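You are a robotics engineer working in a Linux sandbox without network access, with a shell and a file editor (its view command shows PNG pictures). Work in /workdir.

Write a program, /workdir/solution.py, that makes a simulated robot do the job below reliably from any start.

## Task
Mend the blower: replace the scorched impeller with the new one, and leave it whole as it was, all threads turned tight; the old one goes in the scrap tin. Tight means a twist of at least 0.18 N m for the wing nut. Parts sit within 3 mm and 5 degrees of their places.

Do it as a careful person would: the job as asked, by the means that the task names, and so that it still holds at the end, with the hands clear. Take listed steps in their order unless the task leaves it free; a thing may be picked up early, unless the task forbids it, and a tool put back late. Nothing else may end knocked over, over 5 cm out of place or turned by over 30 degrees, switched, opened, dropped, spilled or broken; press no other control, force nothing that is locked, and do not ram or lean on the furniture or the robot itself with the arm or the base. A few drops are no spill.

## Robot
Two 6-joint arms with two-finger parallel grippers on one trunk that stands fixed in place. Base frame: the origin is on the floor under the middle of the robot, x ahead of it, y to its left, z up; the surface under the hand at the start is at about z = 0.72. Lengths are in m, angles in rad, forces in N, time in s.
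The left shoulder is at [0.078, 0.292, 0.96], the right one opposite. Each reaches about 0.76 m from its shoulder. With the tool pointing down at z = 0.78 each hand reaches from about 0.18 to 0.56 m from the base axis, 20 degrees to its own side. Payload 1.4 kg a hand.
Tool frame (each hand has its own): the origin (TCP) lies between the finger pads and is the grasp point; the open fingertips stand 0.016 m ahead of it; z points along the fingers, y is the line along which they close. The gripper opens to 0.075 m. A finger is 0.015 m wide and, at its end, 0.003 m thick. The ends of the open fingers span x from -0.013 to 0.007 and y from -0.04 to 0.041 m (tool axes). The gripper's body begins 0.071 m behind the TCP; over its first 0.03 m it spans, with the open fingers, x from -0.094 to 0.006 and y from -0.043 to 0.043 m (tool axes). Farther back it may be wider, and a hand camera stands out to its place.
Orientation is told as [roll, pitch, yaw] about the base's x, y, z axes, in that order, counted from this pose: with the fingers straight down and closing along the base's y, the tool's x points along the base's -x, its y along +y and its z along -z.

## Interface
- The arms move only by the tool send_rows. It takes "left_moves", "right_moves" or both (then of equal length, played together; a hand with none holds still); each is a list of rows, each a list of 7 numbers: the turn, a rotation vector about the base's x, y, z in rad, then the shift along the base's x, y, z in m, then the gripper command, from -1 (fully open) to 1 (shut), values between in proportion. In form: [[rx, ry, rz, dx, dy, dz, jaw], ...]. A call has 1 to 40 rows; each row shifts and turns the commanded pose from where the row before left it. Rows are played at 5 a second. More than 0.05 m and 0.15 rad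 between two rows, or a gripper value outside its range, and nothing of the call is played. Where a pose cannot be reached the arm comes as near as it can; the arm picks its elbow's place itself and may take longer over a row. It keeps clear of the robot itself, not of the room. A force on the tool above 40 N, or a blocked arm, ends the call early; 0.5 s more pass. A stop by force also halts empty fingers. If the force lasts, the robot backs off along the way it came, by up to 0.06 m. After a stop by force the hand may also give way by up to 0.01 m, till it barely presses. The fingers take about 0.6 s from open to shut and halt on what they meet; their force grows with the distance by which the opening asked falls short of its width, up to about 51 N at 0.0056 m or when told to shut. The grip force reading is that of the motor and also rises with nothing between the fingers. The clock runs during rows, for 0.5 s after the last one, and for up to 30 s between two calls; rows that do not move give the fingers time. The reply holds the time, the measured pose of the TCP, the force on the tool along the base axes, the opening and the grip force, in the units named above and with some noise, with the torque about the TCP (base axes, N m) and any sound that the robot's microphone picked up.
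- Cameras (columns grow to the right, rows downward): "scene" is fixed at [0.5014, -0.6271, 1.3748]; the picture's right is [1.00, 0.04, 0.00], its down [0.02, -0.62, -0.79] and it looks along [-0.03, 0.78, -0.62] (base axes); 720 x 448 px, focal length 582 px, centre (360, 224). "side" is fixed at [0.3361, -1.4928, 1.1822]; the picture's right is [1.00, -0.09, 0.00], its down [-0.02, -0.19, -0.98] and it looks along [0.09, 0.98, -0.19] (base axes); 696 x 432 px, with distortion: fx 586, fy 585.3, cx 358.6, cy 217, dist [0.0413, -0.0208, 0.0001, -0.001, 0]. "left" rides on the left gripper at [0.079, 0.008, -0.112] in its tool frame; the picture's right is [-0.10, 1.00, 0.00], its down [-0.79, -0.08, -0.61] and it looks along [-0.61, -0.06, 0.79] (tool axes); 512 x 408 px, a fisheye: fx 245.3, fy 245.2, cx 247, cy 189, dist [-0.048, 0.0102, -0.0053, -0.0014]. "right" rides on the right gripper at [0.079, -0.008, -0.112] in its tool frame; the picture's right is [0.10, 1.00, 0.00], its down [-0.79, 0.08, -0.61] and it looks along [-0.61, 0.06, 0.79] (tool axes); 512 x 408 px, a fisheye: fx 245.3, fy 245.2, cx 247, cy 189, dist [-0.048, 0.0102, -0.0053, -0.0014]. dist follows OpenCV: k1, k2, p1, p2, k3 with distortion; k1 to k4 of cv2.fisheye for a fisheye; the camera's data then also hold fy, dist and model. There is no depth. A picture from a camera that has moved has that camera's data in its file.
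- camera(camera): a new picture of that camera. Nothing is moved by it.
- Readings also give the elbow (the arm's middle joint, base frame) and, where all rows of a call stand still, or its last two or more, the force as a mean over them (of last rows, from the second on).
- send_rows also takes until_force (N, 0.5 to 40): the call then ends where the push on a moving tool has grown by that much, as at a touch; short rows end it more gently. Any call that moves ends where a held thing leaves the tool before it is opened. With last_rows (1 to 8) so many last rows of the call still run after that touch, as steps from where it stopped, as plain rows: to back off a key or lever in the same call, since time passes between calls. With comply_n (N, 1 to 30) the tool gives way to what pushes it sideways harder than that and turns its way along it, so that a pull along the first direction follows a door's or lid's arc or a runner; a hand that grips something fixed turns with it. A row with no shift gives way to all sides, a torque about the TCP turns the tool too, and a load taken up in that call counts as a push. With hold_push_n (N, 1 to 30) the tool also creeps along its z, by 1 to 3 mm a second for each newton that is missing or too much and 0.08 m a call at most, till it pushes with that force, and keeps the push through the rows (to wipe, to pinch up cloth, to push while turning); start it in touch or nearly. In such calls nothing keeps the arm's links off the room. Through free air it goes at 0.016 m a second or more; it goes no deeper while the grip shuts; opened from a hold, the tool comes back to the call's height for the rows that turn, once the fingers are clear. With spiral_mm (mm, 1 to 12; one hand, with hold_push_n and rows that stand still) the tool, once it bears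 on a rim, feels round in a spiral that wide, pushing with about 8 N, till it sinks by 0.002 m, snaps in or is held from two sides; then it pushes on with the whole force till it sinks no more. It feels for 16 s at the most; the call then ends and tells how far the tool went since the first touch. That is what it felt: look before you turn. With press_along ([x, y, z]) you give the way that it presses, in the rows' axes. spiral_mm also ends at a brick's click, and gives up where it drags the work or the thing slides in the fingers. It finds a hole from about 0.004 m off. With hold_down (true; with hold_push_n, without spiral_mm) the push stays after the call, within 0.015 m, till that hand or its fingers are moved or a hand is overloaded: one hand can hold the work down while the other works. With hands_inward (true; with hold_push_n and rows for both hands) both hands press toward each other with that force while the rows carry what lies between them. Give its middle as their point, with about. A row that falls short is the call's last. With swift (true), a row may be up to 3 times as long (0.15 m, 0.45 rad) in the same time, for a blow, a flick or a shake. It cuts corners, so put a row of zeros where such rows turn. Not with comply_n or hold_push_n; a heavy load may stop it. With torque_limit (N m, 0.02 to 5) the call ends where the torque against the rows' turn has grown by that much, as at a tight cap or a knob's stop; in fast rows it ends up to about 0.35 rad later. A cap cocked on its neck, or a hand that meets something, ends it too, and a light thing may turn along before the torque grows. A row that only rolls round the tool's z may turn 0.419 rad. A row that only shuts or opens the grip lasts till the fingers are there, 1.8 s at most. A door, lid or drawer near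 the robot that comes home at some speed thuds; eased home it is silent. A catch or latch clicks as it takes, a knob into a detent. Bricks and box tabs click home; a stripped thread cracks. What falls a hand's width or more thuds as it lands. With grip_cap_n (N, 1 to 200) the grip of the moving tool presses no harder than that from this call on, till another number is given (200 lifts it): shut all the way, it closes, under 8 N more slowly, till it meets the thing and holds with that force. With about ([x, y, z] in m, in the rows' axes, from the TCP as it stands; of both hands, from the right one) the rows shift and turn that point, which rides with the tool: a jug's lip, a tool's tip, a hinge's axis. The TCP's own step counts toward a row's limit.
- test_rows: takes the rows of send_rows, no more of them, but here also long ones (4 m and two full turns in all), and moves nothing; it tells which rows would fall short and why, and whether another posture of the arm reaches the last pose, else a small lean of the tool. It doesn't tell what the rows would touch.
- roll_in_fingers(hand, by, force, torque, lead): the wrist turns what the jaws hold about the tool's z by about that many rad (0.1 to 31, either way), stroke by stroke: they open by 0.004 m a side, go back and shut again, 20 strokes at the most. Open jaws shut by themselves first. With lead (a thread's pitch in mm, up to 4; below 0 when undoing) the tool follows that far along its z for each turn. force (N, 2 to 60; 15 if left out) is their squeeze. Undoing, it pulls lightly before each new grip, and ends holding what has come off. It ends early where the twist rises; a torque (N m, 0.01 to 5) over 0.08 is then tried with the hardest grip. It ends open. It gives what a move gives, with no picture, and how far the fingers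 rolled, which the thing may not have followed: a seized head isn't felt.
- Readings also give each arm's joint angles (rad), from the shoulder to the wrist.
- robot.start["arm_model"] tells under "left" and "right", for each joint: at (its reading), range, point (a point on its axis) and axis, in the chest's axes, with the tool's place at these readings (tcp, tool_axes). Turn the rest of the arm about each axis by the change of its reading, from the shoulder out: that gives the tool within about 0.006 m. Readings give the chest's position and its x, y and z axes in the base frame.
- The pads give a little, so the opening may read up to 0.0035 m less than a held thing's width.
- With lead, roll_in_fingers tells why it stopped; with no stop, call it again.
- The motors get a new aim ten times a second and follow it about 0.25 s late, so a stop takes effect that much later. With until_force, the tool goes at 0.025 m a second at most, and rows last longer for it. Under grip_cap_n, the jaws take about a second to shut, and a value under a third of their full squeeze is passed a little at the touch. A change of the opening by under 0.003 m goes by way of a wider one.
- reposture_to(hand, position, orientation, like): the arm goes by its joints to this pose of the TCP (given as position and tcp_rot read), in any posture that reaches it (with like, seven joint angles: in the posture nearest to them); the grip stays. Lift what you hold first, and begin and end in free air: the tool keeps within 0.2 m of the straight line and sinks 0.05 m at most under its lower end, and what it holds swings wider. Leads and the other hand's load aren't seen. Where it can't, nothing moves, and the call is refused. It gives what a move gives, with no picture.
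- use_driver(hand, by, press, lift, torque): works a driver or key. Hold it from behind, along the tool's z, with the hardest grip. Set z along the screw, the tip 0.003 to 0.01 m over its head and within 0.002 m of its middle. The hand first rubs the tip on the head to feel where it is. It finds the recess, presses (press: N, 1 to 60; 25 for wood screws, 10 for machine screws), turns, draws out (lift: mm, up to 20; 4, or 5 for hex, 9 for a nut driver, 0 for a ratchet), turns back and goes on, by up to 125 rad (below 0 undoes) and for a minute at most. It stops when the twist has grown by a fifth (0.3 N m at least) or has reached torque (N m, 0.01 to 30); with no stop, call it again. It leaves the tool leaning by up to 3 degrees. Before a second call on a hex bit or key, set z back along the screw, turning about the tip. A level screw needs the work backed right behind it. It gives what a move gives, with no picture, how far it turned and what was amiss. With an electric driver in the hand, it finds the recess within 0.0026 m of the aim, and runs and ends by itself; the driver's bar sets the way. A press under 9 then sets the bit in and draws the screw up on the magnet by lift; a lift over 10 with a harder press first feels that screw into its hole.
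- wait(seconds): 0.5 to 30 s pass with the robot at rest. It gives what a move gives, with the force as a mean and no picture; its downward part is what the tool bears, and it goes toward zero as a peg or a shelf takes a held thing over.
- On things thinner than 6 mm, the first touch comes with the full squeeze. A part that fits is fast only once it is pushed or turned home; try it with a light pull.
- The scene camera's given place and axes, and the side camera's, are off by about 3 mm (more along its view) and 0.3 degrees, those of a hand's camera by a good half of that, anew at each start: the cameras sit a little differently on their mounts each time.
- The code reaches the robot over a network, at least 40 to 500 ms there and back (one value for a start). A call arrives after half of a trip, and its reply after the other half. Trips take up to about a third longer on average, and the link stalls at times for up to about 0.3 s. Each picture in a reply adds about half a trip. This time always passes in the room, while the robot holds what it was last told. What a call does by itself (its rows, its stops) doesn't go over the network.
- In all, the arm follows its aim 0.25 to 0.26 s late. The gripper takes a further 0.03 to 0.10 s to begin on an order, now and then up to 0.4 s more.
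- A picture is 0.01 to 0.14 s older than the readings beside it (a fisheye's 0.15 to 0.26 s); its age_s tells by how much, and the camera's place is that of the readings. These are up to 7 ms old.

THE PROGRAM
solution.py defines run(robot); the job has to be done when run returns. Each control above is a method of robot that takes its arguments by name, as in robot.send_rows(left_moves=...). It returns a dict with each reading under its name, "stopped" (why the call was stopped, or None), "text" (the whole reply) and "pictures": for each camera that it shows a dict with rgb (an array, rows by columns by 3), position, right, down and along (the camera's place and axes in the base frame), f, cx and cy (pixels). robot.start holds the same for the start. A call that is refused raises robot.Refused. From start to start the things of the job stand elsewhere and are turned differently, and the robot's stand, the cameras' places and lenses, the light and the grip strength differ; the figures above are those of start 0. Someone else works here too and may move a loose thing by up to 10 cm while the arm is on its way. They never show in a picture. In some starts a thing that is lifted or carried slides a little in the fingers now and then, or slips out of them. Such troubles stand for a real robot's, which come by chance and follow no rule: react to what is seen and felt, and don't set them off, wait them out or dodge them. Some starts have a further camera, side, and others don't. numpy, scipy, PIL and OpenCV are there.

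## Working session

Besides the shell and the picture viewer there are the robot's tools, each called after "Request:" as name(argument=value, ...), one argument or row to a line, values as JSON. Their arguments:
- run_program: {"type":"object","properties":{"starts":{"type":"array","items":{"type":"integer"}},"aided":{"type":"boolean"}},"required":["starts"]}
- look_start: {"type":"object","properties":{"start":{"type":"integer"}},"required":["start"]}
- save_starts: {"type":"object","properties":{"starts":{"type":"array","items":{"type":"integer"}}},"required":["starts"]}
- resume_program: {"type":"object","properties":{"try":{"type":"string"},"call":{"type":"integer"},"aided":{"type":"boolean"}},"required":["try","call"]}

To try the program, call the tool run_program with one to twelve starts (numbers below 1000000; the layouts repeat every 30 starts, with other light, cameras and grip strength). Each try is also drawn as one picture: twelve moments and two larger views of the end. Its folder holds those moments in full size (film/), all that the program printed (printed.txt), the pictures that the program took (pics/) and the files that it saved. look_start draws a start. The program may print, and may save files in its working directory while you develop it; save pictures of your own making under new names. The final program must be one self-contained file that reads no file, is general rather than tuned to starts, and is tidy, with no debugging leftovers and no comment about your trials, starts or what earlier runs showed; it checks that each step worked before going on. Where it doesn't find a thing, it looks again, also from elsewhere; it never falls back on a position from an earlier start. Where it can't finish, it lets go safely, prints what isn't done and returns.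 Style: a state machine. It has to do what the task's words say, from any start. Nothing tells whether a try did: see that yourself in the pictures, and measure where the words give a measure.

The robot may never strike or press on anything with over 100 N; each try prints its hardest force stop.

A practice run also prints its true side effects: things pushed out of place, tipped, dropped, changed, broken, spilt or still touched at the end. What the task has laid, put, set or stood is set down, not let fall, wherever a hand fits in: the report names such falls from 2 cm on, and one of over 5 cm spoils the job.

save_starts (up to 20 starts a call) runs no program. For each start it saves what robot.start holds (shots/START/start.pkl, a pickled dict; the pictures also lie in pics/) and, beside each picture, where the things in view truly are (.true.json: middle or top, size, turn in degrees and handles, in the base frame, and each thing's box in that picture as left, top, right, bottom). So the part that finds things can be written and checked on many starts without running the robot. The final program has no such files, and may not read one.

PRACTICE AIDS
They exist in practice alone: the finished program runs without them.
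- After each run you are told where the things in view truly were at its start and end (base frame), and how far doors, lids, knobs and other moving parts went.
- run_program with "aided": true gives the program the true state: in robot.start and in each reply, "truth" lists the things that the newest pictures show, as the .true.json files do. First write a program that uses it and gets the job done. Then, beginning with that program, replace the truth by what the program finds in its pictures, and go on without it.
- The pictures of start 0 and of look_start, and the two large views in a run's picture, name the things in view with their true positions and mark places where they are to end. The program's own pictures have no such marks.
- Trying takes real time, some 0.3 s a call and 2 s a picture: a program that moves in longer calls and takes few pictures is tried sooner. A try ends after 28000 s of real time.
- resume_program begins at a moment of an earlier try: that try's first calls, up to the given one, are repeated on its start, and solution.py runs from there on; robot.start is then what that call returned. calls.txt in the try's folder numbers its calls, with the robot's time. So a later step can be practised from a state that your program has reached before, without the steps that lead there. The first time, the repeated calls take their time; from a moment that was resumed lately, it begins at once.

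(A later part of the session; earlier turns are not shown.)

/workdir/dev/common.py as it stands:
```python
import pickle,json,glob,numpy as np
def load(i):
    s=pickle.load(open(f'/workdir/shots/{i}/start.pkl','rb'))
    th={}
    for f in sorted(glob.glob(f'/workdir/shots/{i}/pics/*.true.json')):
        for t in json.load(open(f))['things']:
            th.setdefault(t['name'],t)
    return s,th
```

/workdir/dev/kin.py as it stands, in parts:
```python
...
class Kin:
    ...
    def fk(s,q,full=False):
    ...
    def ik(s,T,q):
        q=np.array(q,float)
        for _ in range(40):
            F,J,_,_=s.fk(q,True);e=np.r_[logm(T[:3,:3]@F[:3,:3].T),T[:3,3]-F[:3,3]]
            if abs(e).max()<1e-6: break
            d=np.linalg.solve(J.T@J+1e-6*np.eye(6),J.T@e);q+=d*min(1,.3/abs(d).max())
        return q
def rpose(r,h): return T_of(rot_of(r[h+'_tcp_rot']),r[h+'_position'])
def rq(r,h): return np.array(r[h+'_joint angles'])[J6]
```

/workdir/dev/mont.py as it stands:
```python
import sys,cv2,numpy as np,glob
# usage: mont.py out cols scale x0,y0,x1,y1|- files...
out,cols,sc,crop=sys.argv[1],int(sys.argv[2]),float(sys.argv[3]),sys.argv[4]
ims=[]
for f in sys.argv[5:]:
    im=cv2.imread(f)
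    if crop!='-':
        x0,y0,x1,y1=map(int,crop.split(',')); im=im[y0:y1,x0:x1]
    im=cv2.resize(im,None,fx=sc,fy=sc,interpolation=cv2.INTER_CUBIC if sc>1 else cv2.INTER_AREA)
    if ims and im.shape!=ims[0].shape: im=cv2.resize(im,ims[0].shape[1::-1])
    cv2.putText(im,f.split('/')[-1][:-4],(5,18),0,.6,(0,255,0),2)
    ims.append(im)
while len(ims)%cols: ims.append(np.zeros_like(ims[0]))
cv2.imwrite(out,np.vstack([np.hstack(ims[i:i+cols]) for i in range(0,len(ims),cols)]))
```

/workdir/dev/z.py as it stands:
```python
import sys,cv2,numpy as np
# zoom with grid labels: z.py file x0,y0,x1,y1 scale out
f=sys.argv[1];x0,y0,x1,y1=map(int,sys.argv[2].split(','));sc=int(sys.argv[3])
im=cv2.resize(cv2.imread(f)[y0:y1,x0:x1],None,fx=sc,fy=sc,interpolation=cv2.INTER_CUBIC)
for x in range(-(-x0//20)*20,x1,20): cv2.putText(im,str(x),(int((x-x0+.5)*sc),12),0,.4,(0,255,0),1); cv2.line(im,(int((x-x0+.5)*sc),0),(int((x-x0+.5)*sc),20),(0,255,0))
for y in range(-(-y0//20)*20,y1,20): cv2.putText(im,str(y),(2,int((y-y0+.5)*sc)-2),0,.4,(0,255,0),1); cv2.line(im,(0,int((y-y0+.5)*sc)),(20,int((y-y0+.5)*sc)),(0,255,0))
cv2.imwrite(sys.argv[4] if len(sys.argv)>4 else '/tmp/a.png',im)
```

```bash
cd /workdir; grep -v '\[72\.' runs/008_start0/out.txt | sed -E 's/dq \[[^]]*\] //; s/ +/ /g' | awk 'NR<30' | cut -c1-170; echo; grep -E 'rise|\[-7[0-9]\.' runs/008_start0/out.txt | awk '{printf "%s | ", $0} NR%2==0{print ""}' | sed -E 's/ +/ /g' | cut -c1-120;  python3 dev/mont.py /tmp/a.png 5 2.4 170,100,330,240 $(ls runs/008_start0/pics/*_left.png | tail -24 | awk 'NR<6||NR>10&&NR<16||NR>19')
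```

```text
look 3 160 211 tool in B [-81. 1.6 138.9] [-2.3 -0.4 1.3]
look 5 101 180 tool in B [-73.1 2.3 118.7] [ -0.7 -17.8 -69.5]
look 7 119 151 tool in B [-69.2 0.6 127.2] [ -0.3 -18.2 110. ]
 t 25.0 p [0.4155, 0.1219, 0.8182] c-m [-2.8 -1.1 -6.4] F [-0.2, 0.4, 1.6] M [0.04, 0.03, -0.06] w 0.046 g 0.0
look 11 99 144 tool in B [-78.1 2. 93.5] [ 0.4 -17.5 -1. ]
[-0. -0. -0.0066]
grip t 28.2 p [0.413, 0.1203, 0.8169] c-m [-0.3 0.5 -5.1] F [-1.8, 1.3, 1.9] M [-0.08, 0.03, -0.05] w 0.0133 g 28.3
turn t 32.0 p [0.4131, 0.113, 0.817] c-m [-0.1 2. -6.3] F [-3.1, 1.7, 0.6] M [0.0, 0.1, -0.06] w 0.0133 g 28.5
look 14 140 173 tool in B [-68.7 -4.1 93.9] [ -0.6 -15.8 109.6]
 T wing nut [-72. -1. 85.] 63.0 0 [0.796, 0.814]
pull t 34.0 p [0.4126, 0.1135, 0.8174] c-m [0.2 1.3 1.3] F [-1.6, 1.9, -2.4] M [-0.08, 0.04, -0.03] w 0.0133 g 28.3
rise 0.40000000000006697
back t 42.4 p [0.4218, 0.1241, 0.8172] c-m [-0.1 -1.9 -4.1] F [-4.3, 1.4, 0.5] M [0.01, -0.04, -0.01] w 0.0463 g 0.0
grip t 45.2 p [0.42, 0.1241, 0.817] c-m [ 1.7 -1.9 -3.9] F [-3.8, 2.3, 0.7] M [-0.04, -0.07, 0.02] w 0.0133 g 30.1
turn t 51.0 p [0.4126, 0.1111, 0.818] c-m [ 0.4 3.9 -6.8] F [-5.0, 1.3, 1.2] M [0.0, 0.08, -0.05] w 0.0133 g 30.4
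 T wing nut [-72. -1. 86.] -118.0 0 [0.797, 0.815]
pull t 52.8 p [0.4121, 0.1114, 0.8185] c-m [0.7 3.4 0.7] F [-2.3, 1.2, -1.1] M [-0.09, 0.04, -0.05] w 0.0133 g 30.6
rise 0.500000000000056
back t 60.8 p [0.4213, 0.1229, 0.8172] c-m [ 0.4 -0.7 -3.6] F [-4.3, 2.0, 0.2] M [-0.02, -0.06, 0.06] w 0.0463 g 0.1
grip t 63.3 p [0.4203, 0.1238, 0.8162] c-m [ 1.4 -1.6 -2.6] F [-2.1, 0.3, 0.8] M [0.04, -0.07, 0.02] w 0.0133 g 29.9
turn t 69.2 p [0.4123, 0.111, 0.8165] c-m [ 0.6 4. -4.8] F [-4.1, 2.9, 1.6] M [-0.06, 0.15, -0.1] w 0.0133 g 30.2
 T wing nut [-72. -1. 86.] 60.0 0 [0.797, 0.815]
pull t 71.0 p [0.412, 0.112, 0.8169] c-m [0.7 2.8 2.8] F [-3.0, 2.2, -2.6] M [-0.11, -0.04, -0.02] w 0.0133 g 30.7
rise 0.39999999999995595
back t 79.0 p [0.4215, 0.1228, 0.8176] c-m [ 0.2 -0.6 -3.5] F [-4.6, 1.9, -0.2] M [0.05, -0.09, 0.04] w 0.0465 g 0.1
grip t 81.6 p [0.4201, 0.1241, 0.8171] c-m [ 1.6 -1.9 -3. ] F [-3.1, 1.6, 0.8] M [0.03, -0.03, 0.02] w 0.0133 g 29.8
turn t 87.4 p [0.4125, 0.1114, 0.8175] c-m [ 0.4 3.5 -5.3] F [-4.9, 1.7, 1.7] M [-0.04, -0.07, -0.1] w 0.0133 g 30.2
look 35 138 174 tool in B [-68. -6.1 94.4] [ -0.4 -15.6 109.4]
 T wing nut [-72. -1. 87.] -121.0 0 [0.798, 0.816]

look 5 101 180 tool in B [-73.1 2.3 118.7] [ -0.7 -17.8 -69.5] | look 11 99 144 tool in B [-78.1 2. 93.5] [ 0.4 -17.5 -1
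 T wing nut [-72. -1. 85.] 63.0 0 [0.796, 0.814] | rise 0.40000000000006697 | 
 T wing nut [-72. -1. 86.] -118.0 0 [0.797, 0.815] | rise 0.500000000000056 | 
 T wing nut [-72. -1. 86.] 60.0 0 [0.797, 0.815] | rise 0.39999999999995595 | 
 T wing nut [-72. -1. 87.] -121.0 0 [0.798, 0.816] | rise 0.49999999999994493 | 
 T wing nut [-72. -1. 87.] 55.0 0 [0.798, 0.816] | rise 0.40000000000006697 | 
 T wing nut [-72. -1. 88.] -129.0 0 [0.799, 0.817] | rise 0.19999999999997797 | 
 T wing nut [-72. -1. 88.] 41.0 0 [0.799, 0.817] | rise 0.7000000000000339 | 
 T wing nut [-72. -1. 89.] -138.0 0 [0.8, 0.818] | rise 0.300000000000078 | 
 T wing nut [-72. -1. 89.] 41.0 0 [0.8, 0.818] | rise 0.6000000000000449 | 
 T wing nut [-72. -1. 90.] -138.0 0 [0.801, 0.819] | rise 0.7000000000000339 | 
 T wing nut [-72. -1. 90.] 41.0 0 [0.801, 0.819] | rise 0.40000000000006697 | 
 T wing nut [-72. -1. 91.] -140.0 0 [0.802, 0.82] | rise 0.5999999999999339 | 
 T wing nut [-72. -1. 91.] 42.0 1 [0.802, 0.82] | rise 3.0000000000000027 | 
 T wing nut [-72. 0. 91.] -138.0 0 [0.802, 0.82] | rise 1.1999999999999789 | 
 T wing nut [-73. -0. 91.] 41.0 0 [0.802, 0.82] | rise 2.5000000000000577 | 
 T wing nut [-72. 0. 91.] -139.0 0 [0.802, 0.82] | rise 2.7999999999999137 | 
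 T wing nut [-73. -0. 91.] 40.0 1 [0.802, 0.82] | rise 1.9000000000000128 | 
 T wing nut [-72. -1. 91.] -140.0 0 [0.802, 0.82] | rise 2.6999999999999247 | 
 T wing nut [-72. 0. 91.] 41.0 0 [0.802, 0.82] | rise 1.6000000000000458 | 
 T wing nut [-73. -0. 91.] -139.0 1 [0.802, 0.82] | rise 2.7999999999999137 | 
 T wing nut [-72. 0. 91.] 40.0 1 [0.802, 0.82] | rise 3.1999999999999806 | 
 T wing nut [-73. -0. 91.] -140.0 1 [0.802, 0.82] | rise 3.1999999999999806 | 
look 167 87 151 tool in B [-70.8 3. 103.6] [ 0.1 -17. -95.4] | T wing nut [-72. -1. 91.] -139.0 0 [0.802, 0.82] | 
```

View /tmp/a.png

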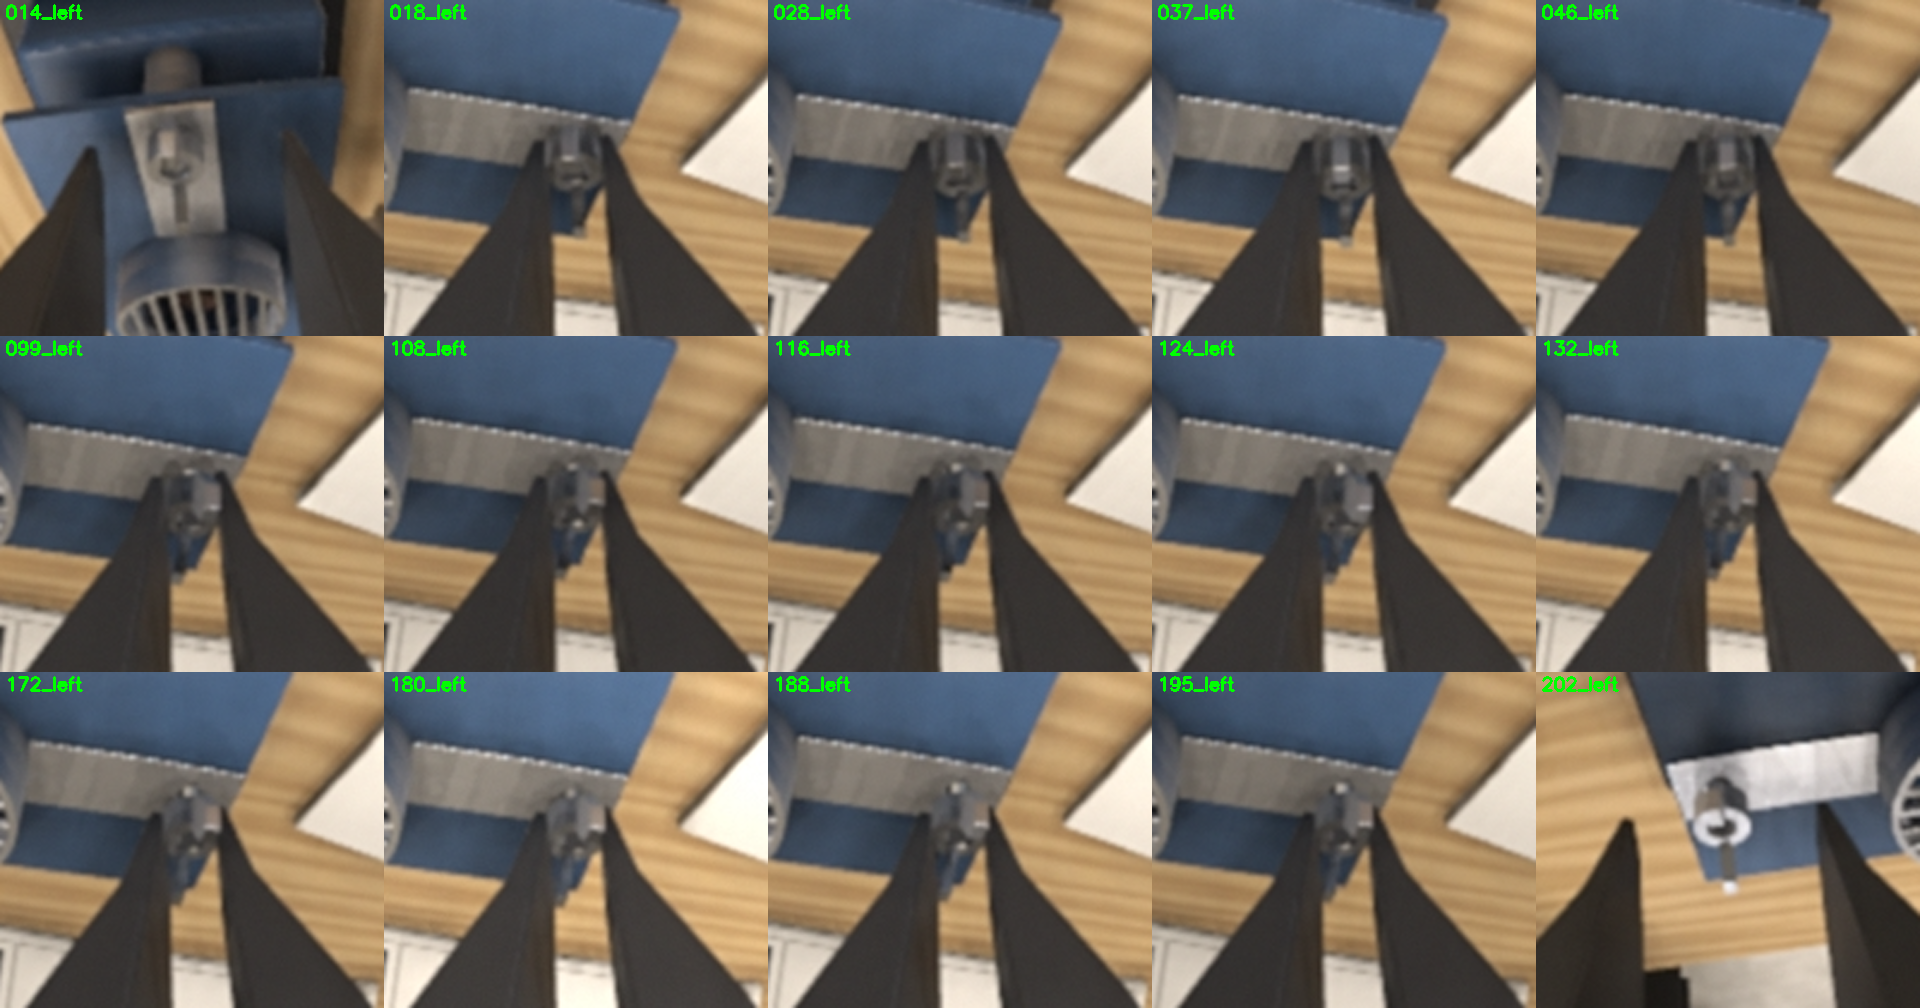

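```bash
cd /workdir/dev; cat > kp.py <<'E'
from arm import *
for d in sys.argv[1:]:
    start,log=pickle.load(open(d+'/log.pkl','rb'));K=Kin(start,'left');U=[];Tq=[];Q=[]
    for name,k,r,cmd in log:
        if name!='send_rows' or 'left_moves' not in k: continue
        q=K.ik(rpose(r,'left'),rq(r,'left'));u=K.ik(cmd['left'],q)-q;J=K.fk(q,True)[1]
        if abs(u).max()>.06: continue
        U.append(u);Tq.append(J.T@np.r_[r['left_moment'],r['left_contact_force']]);Q.append(q)
    U=np.array(U);Tq=np.array(Tq);print(d,len(U))
    for j in range(6):
        p=np.polyfit(U[:,j],Tq[:,j],1);print(j,'kp',p.round(2),'corr',np.corrcoef(U[:,j],Tq[:,j])[0,1].round(2),'u',np.percentile(U[:,j]*1e3,[3,50,97]).round(0),'tau',np.percentile(Tq[:,j],[3,50,97]).round(2))
E
python3 kp.py ../runs/008_start0 ../runs/006_start6; ls -l --time-style=full-iso ../runs/008_start0 | cut -c30-
```

```text
../runs/008_start0 138
0 kp [17.47  0.01] corr 0.14 u [-3. -0.  4.] tau [-0.35  0.02  0.47]
1 kp [-39.2    0.52] corr -0.39 u [-1. 11. 19.] tau [-0.8   0.07  1.42]
2 kp [-75.39   0.34] corr -0.65 u [-16.  -4.   6.] tau [-0.6   0.74  2.01]
3 kp [14.66  0.52] corr 0.27 u [-10.   1.  23.] tau [-0.27  0.6   1.32]
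4 kp [-2.38 -0.01] corr -0.17 u [-2.  4. 18.] tau [-0.21 -0.02  0.13]
5 kp [-21.95   0.04] corr -0.66 u [-5.  4. 12.] tau [-0.28 -0.06  0.26]
../runs/006_start6 64
0 kp [-20.84  -0.08] corr -0.19 u [-2.  2.  7.] tau [-0.69 -0.1   0.35]
1 kp [-0.23 -0.25] corr -0.01 u [-44.  -1.  14.] tau [-1.07 -0.34  1.05]
2 kp [-21.65   0.53] corr -0.4 u [-4. 32. 58.] tau [-1.77 -0.22  1.64]
3 kp [29.92  0.5 ] corr 0.32 u [-34. -19.  -1.] tau [-1.61  0.03  1.44]
4 kp [1.1  0.01] corr 0.05 u [-4.  4. 10.] tau [-0.16  0.02  0.18]
5 kp [ 0.84 -0.02] corr 0.04 u [-7.  0.  4.] tau [-0.28 -0.02  0.11]

3441 1970-01-01 00:00:00.000000000 +0000 calls.txt
4096 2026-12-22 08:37:58.878223042 +0000 film
3378 1970-01-01 00:00:00.000000000 +0000 film.png
6509 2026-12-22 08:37:39.934222456 +0000 log.pkl
7388 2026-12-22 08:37:39.918222456 +0000 out.txt
4096 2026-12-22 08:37:39.776362648 +0000 pics
   0 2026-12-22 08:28:47.303703468 +0000 printed.txt
1598 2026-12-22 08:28:46.566441473 +0000 solution.py
```

```bash
cd /workdir; ls; ls dev runs; wc -l dev/*.py; cat solution.py
```

```text
dev
pics
runs
shots
solution.py
start0
dev:
__pycache__
an1.py
an2.py
arm.py
common.py
fing.py
fr1.py
geo1.py
geo2.py
geo3.py
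geo4.py
kin.py
kp.py
lib.py
mont.py
sh1.py
vis.py
z.py

runs:
003_start0
004_start0
005_start0
005_start6
006_start3
006_start6
007_start0
008_start0
   19 dev/an1.py
   22 dev/an2.py
   80 dev/arm.py
    8 dev/common.py
   16 dev/fing.py
   10 dev/fr1.py
   21 dev/geo1.py
   39 dev/geo2.py
   29 dev/geo3.py
   28 dev/geo4.py
   28 dev/kin.py
   11 dev/kp.py
   34 dev/lib.py
   14 dev/mont.py
    8 dev/sh1.py
  179 dev/vis.py
    7 dev/z.py
  553 total
import sys,os; sys.path.insert(0,'/workdir/dev')
from arm import *
def run(robot):
    d=Dev(robot);b=d.b;a=d.a;L=.3;rad=np.radians
    try:
        b.R.play(b.R.line(T_of(R0,[.22,-.3,.98])))
        d.go([-.072,0,.14],0,0);d.look()
        def P(yaw,dz=0): return np.array([-.072,0,.078+dz])-toolR(yaw,L)@[.001,0,.016]
        y0,y1=rad(-70),rad(110);Es=[]
        for y in (y0,y1):
            d.go(P(y,.03),y,L);d.look();Es.append(inv(d.E))
        def W(y,dz=0):
            f=(y-y0)/(y1-y0);G=d.B@T_of(toolR(y,L),P(y,dz));A,Bq=Es[0]@G,Es[1]@G
            return A@exp6(f*log6(inv(A)@Bq))
        a.jaw=jaw_of(.046);a.play(a.path([W(0,.02)]));a.settle(W(0),n=2);a.show();d.E=inv(Es[0]);d.look()
        off=(a.cmd-W(0))[:3,3]*[0,0,1];print(off)
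        def C(y,dz=0): T=W(y,dz);T[:3,3]+=off;return T
        ys=0;z=0
        for k in range(22):
            a.grip(1.,3,grip_cap_n=30);a.show('grip')
            a.play([C(y,z) for y in np.linspace(ys,y1,int((y1-ys)/.13)+2)[1:]]);a.show('turn')
            d.E=inv(Es[1])
            if k%3==0: d.look()
            else: a.pic()
            d.truth('nut')
            zz=[t for t in b.last['truth'] if t['name']=='wing nut'];
            p0=a.pose[2,3];a.play([C(y1,z+.004),C(y1,z+.008),C(y1,z+.008)]);a.show('pull');print('rise',(a.pose[2,3]-p0)*1e3)
            if a.pose[2,3]-p0>.005: break
            a.play([C(y1,z)]*2);z+=.0005
            a.grip(jaw_of(.046),1);ys=y0
            a.play([C(y,z) for y in np.linspace(y1,y0,25)[1:]]);a.show('back')
        a.play(a.line(C(y1,.03)));d.look();d.truth('nut');a.show()
    finally: b.save()
```

```bash
cd /workdir; cat dev/vis.py dev/kin.py dev/arm.py dev/common.py
```

```text
import numpy as np, cv2, json
from scipy.spatial.transform import Rotation as Rot
def rv(v): return Rot.from_rotvec(v).as_matrix()
def logm(R): return Rot.from_matrix(R).as_rotvec()
def ortho(R):
    u,_,vt=np.linalg.svd(R); return u@vt
def T_of(R,p):
    T=np.eye(4);T[:3,:3]=R;T[:3,3]=p;return T
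def inv(T): return T_of(T[:3,:3].T,-T[:3,:3].T@T[:3,3])
def app(T,P): return np.asarray(P)@T[:3,:3].T+T[:3,3]
def exp6(x): return T_of(rv(x[:3]),x[3:])
def log6(T): return np.r_[logm(T[:3,:3]),T[:3,3]]
def planar(x,y,z,a): return T_of(rv([0,0,a]),[x,y,z])
class Cam:
    def __init__(s,d):
        s.T=T_of(ortho(np.array([d['right'],d['down'],d['along']],float).T),d['position'])
        s.f=np.array([d['f'],d.get('fy',d['f'])]);s.c=np.array([d['cx'],d['cy']])-.5
        s.k=np.array(d.get('dist',np.zeros(5)),float);s.model=d.get('model','pin');s.rgb=d.get('rgb')
    def pix(s,P):
        P=np.asarray(P,float);k=s.k
        if s.model=='fisheye':
            r=np.hypot(P[...,0],P[...,1])+1e-12;t=np.arctan2(r,P[...,2]);t2=t*t
            m=t*(1+t2*(k[0]+t2*(k[1]+t2*(k[2]+t2*k[3]))))/r
            return P[...,:2]*m[...,None]*s.f+s.c
        x=P[...,:2]/P[...,2:];r2=(x*x).sum(-1,keepdims=True)
        return x*(1+r2*(k[0]+r2*(k[1]+r2*k[4])))*s.f+s.c
    def ray(s,uv):
        x=(np.asarray(uv,float)-s.c)/s.f;k=s.k
        if s.model=='fisheye':
            rd=np.linalg.norm(x,axis=-1,keepdims=True)+1e-12;t=rd.copy()
            for _ in range(8):
                t2=t*t;t=rd/(1+t2*(k[0]+t2*(k[1]+t2*(k[2]+t2*k[3]))))
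            return np.concatenate([x/rd*np.sin(t),np.cos(t)],-1)
        y=x.copy()
        for _ in range(6):
            r2=(y*y).sum(-1,keepdims=True);y=x/(1+r2*(k[0]+r2*(k[1]+r2*k[4])))
        d=np.concatenate([y,np.ones_like(y[...,:1])],-1);return d/np.linalg.norm(d,axis=-1,keepdims=True)
def loadpic(f):
    d=json.load(open(f[:-4]+'.json'));d['rgb']=cv2.imread(f)[...,::-1].copy();return Cam(d)

class Box:
    def __init__(s,x,y,z0,z1,hx,hy,tag=None,step=.004):
        s.c=np.array([x,y,(z0+z1)/2]);s.h=np.array([hx,hy,(z1-z0)/2]);s.tag=tag;s.step=step
    def outline(s,eye):
        P,D,O=[],[],[];e=eye-s.c;I=np.eye(3)
        for a in range(3):
            b,c=(a+1)%3,(a+2)%3;n=int(round(2*s.h[a]/s.step))
            if n<3: continue
            t=((np.arange(n)+.5)/n*2-1)*s.h[a]
            for sb in(-1,1):
                for sc in(-1,1):
                    if (sb*e[b]>s.h[b])!=(sc*e[c]>s.h[c]):
                        P.append(s.c+I[b]*sb*s.h[b]+I[c]*sc*s.h[c]+t[:,None]*I[a]);D.append(np.tile(I[a],(n,1)));O.append(np.tile(I[b]*sb+I[c]*sc,(n,1)))
        return np.vstack(P),np.vstack(D),np.vstack(O)
    def hides(s,eye,P,grow=.0015):
        d=P-eye;d=np.where(abs(d)<1e-9,1e-9,d);a=(s.c-s.h-grow-eye)/d;b=(s.c+s.h+grow-eye)/d
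        t0=np.minimum(a,b).max(1);t1=np.maximum(a,b).min(1)
        return (t0<t1)&(t0<1)&(t1>0)
class Cyl:
    def __init__(s,x,y,z0,z1,r,tag=None,step=.004):
        s.c=np.array([x,y,0.]);s.z=(z0,z1);s.r=r;s.tag=tag;s.step=step
    def outline(s,eye):
        e=eye-s.c;n=max(12,int(2*np.pi*s.r/s.step));a=np.arange(n)*2*np.pi/n
        u=np.c_[np.cos(a),np.sin(a),0*a];t=np.c_[-u[:,1],u[:,0],0*a];z=np.array([0,0,1.])
        near=u@e>s.r
        P=[s.c+u*s.r+np.where(near,s.z[0],s.z[1])[:,None]*z];D=[t];O=[u+np.where(near,-1,1)[:,None]*z]
        d=np.hypot(e[0],e[1]);m=int(round((s.z[1]-s.z[0])/s.step))
        if d>s.r and m>1:
            for sg in(-1,1):
                b=np.arctan2(e[1],e[0])+sg*np.arccos(s.r/d);v=np.array([np.cos(b),np.sin(b),0])
                P.append(s.c+v*s.r+(s.z[0]+(np.arange(m)+.5)/m*(s.z[1]-s.z[0]))[:,None]*z);D.append(np.tile(z,(m,1)));O.append(np.tile(v,(m,1)))
        return np.vstack(P),np.vstack(D),np.vstack(O)
    def hides(s,eye,P,grow=.0015):
        e=eye-s.c;d=P-eye;a=(d[:,:2]**2).sum(1)+1e-12;b=d[:,:2]@e[:2];c=e[:2]@e[:2]-(s.r+grow)**2
        q=b*b-a*c;w=np.sqrt(np.maximum(q,0));dz=np.where(abs(d[:,2])<1e-9,1e-9,d[:,2])
        za,zb=(s.z[0]-eye[2])/dz,(s.z[1]+grow-eye[2])/dz
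        t0=np.maximum((-b-w)/a,np.minimum(za,zb));t1=np.minimum((-b+w)/a,np.maximum(za,zb))
        return (q>0)&(t0<t1)&(t0<1)&(t1>0)
def sample(img,uv):
    uv=np.asarray(uv,np.float32)
    return cv2.remap(img,uv[...,0],uv[...,1],cv2.INTER_LINEAR,borderMode=cv2.BORDER_REPLICATE)
def draw(cam,pts,sc=3,crop=None,im=None,col=(0,255,0)):
    if im is None: im=cv2.resize(cam.rgb[...,::-1],None,fx=sc,fy=sc,interpolation=cv2.INTER_CUBIC)
    for u in pts: cv2.circle(im,(int((u[0]+.5)*sc*16-8),int((u[1]+.5)*sc*16-8)),20,col,-1,cv2.LINE_AA,4)
    return im

def mount(hand):
    s=1 if hand=='left' else -1
    return T_of(ortho(np.array([[-.098*s,-.787,-.609],[.995,-.078*s,-.060*s],[0,-.612,.791]])),[.079,.008*s,-.112])
FINGER=np.array([[.006,0,.017],[.006,.003,.017],[-.003,0,.017],[-.014,0,.002],[.006,.007,-.008],[.006,.027,-.055],[.006,.028,-.072],[-.053,0,-.05],[.006,0,-.072]])
def free_mask(cam,M,width,grow=3):
    m=np.zeros(cam.rgb.shape[:2],np.uint8);Mi=inv(M)
    for sg in(-1,1):
        P=FINGER*[1,sg,1]+[0,sg*width/2,0]
        for idx in([0,1,2,3,4],[3,4,5,6,7,8]):
            Q=P[idx];Q=np.vstack([Q,((Q[:,None]+Q[None])/2).reshape(-1,3)])
            cv2.fillConvexPoly(m,cv2.convexHull(np.round(cam.pix(app(Mi,Q))).astype(np.int32)),1)
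    y=np.linspace(-.08,.08,17);top=cam.pix(app(Mi,np.c_[0*y+.006,y,0*y-.063]))
    cv2.fillPoly(m,[np.round(np.vstack([top,[[top[-1,0],999],[top[0,0],999]]])).astype(np.int32)],1)
    m=cv2.dilate(m,cv2.getStructuringElement(cv2.MORPH_ELLIPSE,(2*grow+1,)*2))
    v,u=np.indices(m.shape);m[np.hypot(u-cam.c[0],v-cam.c[1])>245]=1
    m[:3]=m[-3:]=1;m[:,:3]=m[:,-3:]=1
    return (m==0).astype(np.float32)
def edge_points(cam,T,shapes,blockers=()):
    """T: object in camera"""
    eye=inv(T)[:3,3];out=[]
    for s in shapes:
        if s.tag is None: continue
        P,D,O=s.outline(eye);ok=np.ones(len(P),bool)
        for o in list(shapes)+list(blockers):
            if o is s: continue
            if s.tag=='blue' and o.tag=='blue': ok&=~o.hides(eye,P+(P-eye)*2,.003)
            else: ok&=~o.hides(eye,P+(eye-P)*.02)
        out.append((s,P,D,O,ok))
    return out
def normals(cam,T,P,D,O):
    uv=cam.pix(app(T,P));t=cam.pix(app(T,P+D*1e-4))-uv;n=np.c_[t[:,1],-t[:,0]];n/=np.linalg.norm(n,axis=1)[:,None]+1e-12
    o=cam.pix(app(T,P+O*1e-4))-uv
    return uv,n*np.sign((n*o).sum(1))[:,None]
def feats(rgb):
    f=rgb.astype(np.float32);R,G,B=f[...,0],f[...,1],f[...,2]
    return {'dark':f.mean(2),'blue':R-B,'light':-f.mean(2),'orange':G+B-R}
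def search(img,free,uv,n,w):
    s=np.arange(-w-1.5,w+1.51,.5);g=uv[:,None]+s[None,:,None]*n[:,None];t=np.c_[-n[:,1],n[:,0]][:,None]
    v=(sample(img,g)+sample(img,g+t)+sample(img,g-t))/3
    d=(v[:,4:]-v[:,:-4]);s=s[2:-2]
    k=np.clip(d.argmax(1),1,len(s)-2);i=np.arange(len(uv));a,b,c=d[i,k-1],d[i,k],d[i,k+1]
    off=s[k]+.25*np.clip((a-c)/np.minimum(a-2*b+c,-1e-6),-2,2)
    ok=(sample(free,(uv+off[:,None]*n)[:,None])[:,0]>.99)&(sample(free,uv[:,None])[:,0]>.99)&(b>=a)&(b>=c)
    return off,b*ok

def gather(cam,T,shapes,blockers=()):
    e=edge_points(cam,T,shapes,blockers)
    return [np.concatenate([x[i][x[4]] for x in e]) for i in(1,2,3)]+[np.concatenate([[x[0].tag]*int(x[4].sum()) for x in e])]
def jac(cam,T,P):
    """pixel change for a motion of the object about its own origin"""
    uv=cam.pix(app(T,P));return uv,np.stack([(cam.pix(app(T@exp6(d),P))-uv)/1e-5 for d in np.eye(6)*1e-5],-1)
def refine(cam,F,free,T,shapes,blockers=(),prior=None,windows=(5,3,2,2)):
    T0=T if prior is None else prior[0];W0=np.diag(1/np.array([.1,.1,.1,.03,.03,.03])**2) if prior is None else prior[1]
    for w in windows:
        P,D,O,tag=gather(cam,T,shapes,blockers);uv,n=normals(cam,T,P,D,O);off=np.zeros(len(P));st=off.copy()
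        seen=sample(free,uv[:,None])[:,0]>.99
        for t in set(tag):
            m=tag==t;off[m],st[m]=search(F[t],free,uv[m],n[m],w)
        goal=uv+off[:,None]*n;base=np.clip((st-6)/20,0,1)
        for c in(w*1.5,w,w*.6):
            uv,J=jac(cam,T,P);r=((goal-uv)*n).sum(1);A=np.einsum('ni,nij->nj',n,J)
            wt=base*np.clip(1-(r/c)**2,0,1)**2/.5**2
            H=A.T@(A*wt[:,None]);T=T@exp6(np.linalg.solve(H+W0,A.T@(wt*r)-W0@log6(inv(T0)@T)))
    good=(base*(abs(r)<.8)).sum()
    return T,H,good,seen.sum()
def coarse(cam,F,free,T,shapes,blockers=(),reach=40,turn=.1,zoom=.06,keep=3):
    P,D,O,tag=gather(cam,T,shapes,blockers);uv,n=normals(cam,T,P,D,O);h,w=free.shape
    m=(uv[:,0]>-20)&(uv[:,0]<w+20)&(uv[:,1]>-20)&(uv[:,1]<h+20)
    i=np.flatnonzero(m);i=i[::max(1,len(i)//120)];P,uv,n,tag=P[i],uv[i],n[i],tag[i]
    G={}
    for t in set(tag):
        g=cv2.GaussianBlur(F[t],(0,0),1.5);g=np.dstack([cv2.Sobel(g,cv2.CV_32F,1,0),cv2.Sobel(g,cv2.CV_32F,0,1)])/8
        mag=np.linalg.norm(g,axis=2,keepdims=True);G[t]=np.pad(g/(mag+4)*free[...,None],((200,200),(200,200),(0,0)))
    c=uv.mean(0);best=[]
    for a in np.arange(-turn,turn+1e-6,.025):
        for z in 1+np.arange(-zoom,zoom+1e-6,.03):
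            u=(uv-c)@(z*rv([0,0,a])[:2,:2]).T+c;S=0
            for (x,y),nn,t in zip(np.round(u).astype(int)+200,n,tag):
                S=S+np.maximum(G[t][y-reach:y+reach+1:2,x-reach:x+reach+1:2]@nn.astype(np.float32),0)**3
            j,k=np.unravel_index(S.argmax(),S.shape);best.append((S.max(),u+[2*k-reach,2*j-reach]))
    best.sort(key=lambda b:-b[0]);out=[]
    for s,u in best[:keep]:
        X=T
        for _ in range(4):
            v,J=jac(cam,X,P);J=J.reshape(-1,6);X=X@exp6(np.linalg.solve(J.T@J/len(P)+np.diag([300,300,300,300,300,300.]),J.T@(u-v).ravel()/len(P)))
        out.append(X)
    return out
def track(cam,free,T,shapes,blockers=(),reach=40):
    F=feats(cam.rgb)
    return max((refine(cam,F,free,X,shapes,blockers) for X in coarse(cam,F,free,T,shapes,blockers,reach)),key=lambda r:r[2])
BODY=[Box(0,0,0,.0072,.1045,.0615,'dark'),Box(0,0,.007,.043,.0843,.0445,'blue'),Box(.017,.07,.04,.068,.013,.03),Cyl(0,0,.04,.07,.04)]
COVER=[Box(0,0,.0702,.0737,.0847,.0437,'blue')]
TOP=[Cyl(0,0,.074,.095,.029),Box(0,0,.074,.076,.084,.011),Box(.072,0,.076,.094,.017,.007),Box(-.072,0,.076,.094,.017,.007)]
import sys; sys.path.insert(0,'/workdir/dev')
from vis import *
R0=np.diag([-1.,1.,-1.])
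def rot_of(rpy): return Rot.from_euler('xyz',rpy).as_matrix()@R0
J6=[0,1,3,4,5,6]
class Kin:
    def __init__(s,start,h):
        m=start['arm_model'][h];C=np.array(start['chest axes']).T;c=np.array(start['chest position'])
        s.q0=np.array(m['at'])[J6];s.pt=np.array(m['point'])[J6]@C.T+c;a=np.array(m['axis'])[J6]@C.T;s.ax=a/np.linalg.norm(a,axis=1)[:,None]
        s.T0=T_of(ortho(C@np.array(m['tool_axes']).T),C@m['tcp']+c);s.lim=np.array(m['range'])[J6]
    def fk(s,q,full=False):
        T=np.eye(4);A=[];P=[]
        for i in range(6):
            A.append(T[:3,:3]@s.ax[i]);P.append(app(T,s.pt[i]))
            R=rv(s.ax[i]*(q[i]-s.q0[i]));T=T@T_of(R,s.pt[i]-R@s.pt[i])
        T=T@s.T0
        if not full: return T
        A=np.array(A);P=np.array(P)
        return T,np.vstack([A.T,np.cross(A,T[:3,3]-P).T]),A,P
    def ik(s,T,q):
        q=np.array(q,float)
        for _ in range(40):
            F,J,_,_=s.fk(q,True);e=np.r_[logm(T[:3,:3]@F[:3,:3].T),T[:3,3]-F[:3,3]]
            if abs(e).max()<1e-6: break
            d=np.linalg.solve(J.T@J+1e-6*np.eye(6),J.T@e);q+=d*min(1,.3/abs(d).max())
        return q
def rpose(r,h): return T_of(rot_of(r[h+'_tcp_rot']),r[h+'_position'])
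def rq(r,h): return np.array(r[h+'_joint angles'])[J6]
from kin import *
import pickle
np.set_printoptions(suppress=True,linewidth=200,precision=4)
def toolR(yaw,lean=0,side=0): return rv([0,0,yaw])@rv([0,-lean,0])@rv([side,0,0])@R0
class Rob:
    def __init__(s,robot):
        s.r=robot;s.last=robot.start;s.log=[]
        st=robot.start if 'arm_model' in robot.start else pickle.load(open('/workdir/shots/0/start.pkl','rb'))
        s.L=Arm(s,'left',st);s.R=Arm(s,'right',st)
    def call(s,name,**k):
        r=getattr(s.r,name)(**k);s.log.append((name,k,r,{a.h:a.cmd.copy() for a in(s.L,s.R)}))
        if 'left_position' in r: s.last=r
        return r
    def save(s): pickle.dump((s.r.start,s.log),open('log.pkl','wb'))
class Arm:
    def __init__(s,b,h,st):
        s.b=b;s.h=h;s.K=Kin(st,h);s.cmd=s.pose;s.jaw=1. if s.get('grip_force')>4 else float(np.clip(1-2*s.get('width')/.075,-1,1))
    def get(s,k): return s.b.last[s.h+'_'+k]
    @property
    def pose(s): return rpose(s.b.last,s.h)
    @property
    def q(s): return s.K.ik(s.pose,rq(s.b.last,s.h))
    def play(s,poses,jaws=None,**k):
        rows=[];C=s.cmd
        for i,T in enumerate(poses):
            if jaws is not None: s.jaw=jaws[i]
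            rows.append([*map(float,logm(T[:3,:3]@C[:3,:3].T)),*map(float,T[:3,3]-C[:3,3]),float(s.jaw)]);C=T
        for i in range(0,len(rows),40):
            s.cmd=poses[min(i+39,len(rows)-1)]
            r=s.b.call('send_rows',**{s.h+'_moves':rows[i:i+40]},**k)
            if r['stopped'] or 'short' in r['text'] or 'hold_push_n' in k:
                print('   !',r['stopped'],[l for l in r['text'].split('\n') if not l.startswith(('left_','right_','chest','time'))]);s.cmd=s.pose;break
        return r
    def line(s,T,step=.025,astep=.12,C=None):
        C=s.cmd if C is None else C;w=logm(T[:3,:3]@C[:3,:3].T);d=T[:3,3]-C[:3,3]
        n=max(1,int(np.ceil(max(np.linalg.norm(d)/step,np.linalg.norm(w)/astep))))
        return [T_of(rv(w*(i+1)/n)@C[:3,:3],C[:3,3]+d*(i+1)/n) for i in range(n)]
    def dither(s,T,amp=(.008,.03,.03,.016,.008,.008),n=7,hold=2):
        q=s.K.ik(T,s.q);return [s.K.fk(q+np.array(amp)*(-1)**i*(1-i/n)) for i in range(n) for _ in range(hold)]+[T]
    def path(s,poses,**k):
        out=[];C=s.cmd
        for T in poses: out+=s.line(T,C=C,**k);C=T
        return out
    def settle(s,T,tol=.0005,n=4,step=.025):
        qt=s.K.ik(T,s.q);J=s.K.fk(qt,True)[1];d=np.linalg.solve(J,[0,0,0,0,0,-1.])
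        sg=np.where(abs(d)>.05,np.sign(d),1);hop=np.array([.012,.042,.034,.022,.014,.014])
        qc=qt+sg*np.array([.003,.014,.011,.006,.003,.003])
        for i in range(n):
            U=s.K.fk(qc-sg*hop);C=s.K.fk(qc)
            s.play(s.path([U,U],step=step)+s.line(C,C=U,step=.012)+[C])
            e=qt-s.q;err=(T-s.pose)[:3,3];s.errs=getattr(s,'errs',[])+[(i,(err*1e3).round(1),(e*1e3).round(0))]
            if np.linalg.norm(err)<tol: break
            qc=qc+e
    def ok(s,T):
        q=s.K.ik(T,s.q);return np.abs(s.K.fk(q)-T).max()<1e-4 and (q>s.K.lim[:,0]+.02).all() and (q<s.K.lim[:,1]-.02).all() and q[2]>.4
    def grip(s,jaw,n=2,**k): s.jaw=jaw;return s.play([s.cmd]*n,**k)
    def pic(s): return Cam(s.b.call('camera',camera=s.h)['pictures'][s.h])
    def show(s,tag=''):
        q=s.q;print(tag,'t',s.b.last['time_s'],'p',s.get('position'),'c-m',((s.cmd-s.pose)[:3,3]*1e3).round(1),'dq',((s.K.ik(s.cmd,q)-q)*1e3).round(0),'F',s.get('contact_force'),'M',s.get('moment'),'w',s.get('width'),'g',s.get('grip_force'))
class Dev:
    def __init__(s,robot,B=None):
        sys.stdout=open('out.txt','w',1)
        s.b=Rob(robot);s.a=s.b.L;s.E=np.eye(4);s.shapes=BODY+COVER+TOP
        if B is None:
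            th={t['name']:t for t in robot.start['truth']};c=th['blue fan cover']['centre'];B=planar(c[0],c[1],.72,np.radians(th['blue fan cover']['yaw']))
        s.B=B;s.yaw=np.arctan2(B[1,0],B[0,0])
    def look(s,blockers=()):
        a=s.a;cam=a.pic();M=mount(a.h);free=free_mask(cam,M,a.get('width'))
        T,H,g,n=track(cam,free,inv(s.E@a.pose@M)@s.B,s.shapes,blockers,reach=30);X=s.B@inv(T)@inv(M);s.E=X@inv(a.pose);L=inv(s.B)@X
        print('look',len(s.b.log),int(g),n,'tool in B',(L[:3,3]*1e3).round(1),np.degrees(Rot.from_matrix(L[:3,:3]@R0).as_euler('xyz')).round(1));return L
    def W(s,p,yaw,lean=0): return inv(s.E)@s.B@T_of(toolR(yaw,lean),p)
    def go(s,p,yaw,lean=0,jaw=None,step=.025,**k):
        a=s.a
        if jaw is not None: a.jaw=jaw
        T=s.W(p,yaw,lean);return a.play(a.line(T,step)+[T],**k)
    def truth(s,*names):
        for t in s.b.last.get('truth',[]):
            if any(n in t['name'] for n in names): print('   T',t['name'],(app(inv(s.B),t.get('centre',t.get('top')))*1e3).round(0),t.get('yaw'),t.get('tilt'),t.get('foot_top_z'))
    def text(s,r): print('   >',r['stopped'],[l for l in r['text'].split('\n') if not l.startswith(('left_','right_','chest','time'))])
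def jaw_of(w): return 1-2*w/.075
import pickle,json,glob,numpy as np
def load(i):
    s=pickle.load(open(f'/workdir/shots/{i}/start.pkl','rb'))
    th={}
    for f in sorted(glob.glob(f'/workdir/shots/{i}/pics/*.true.json')):
        for t in json.load(open(f))['things']:
            th.setdefault(t['name'],t)
    return s,th
```

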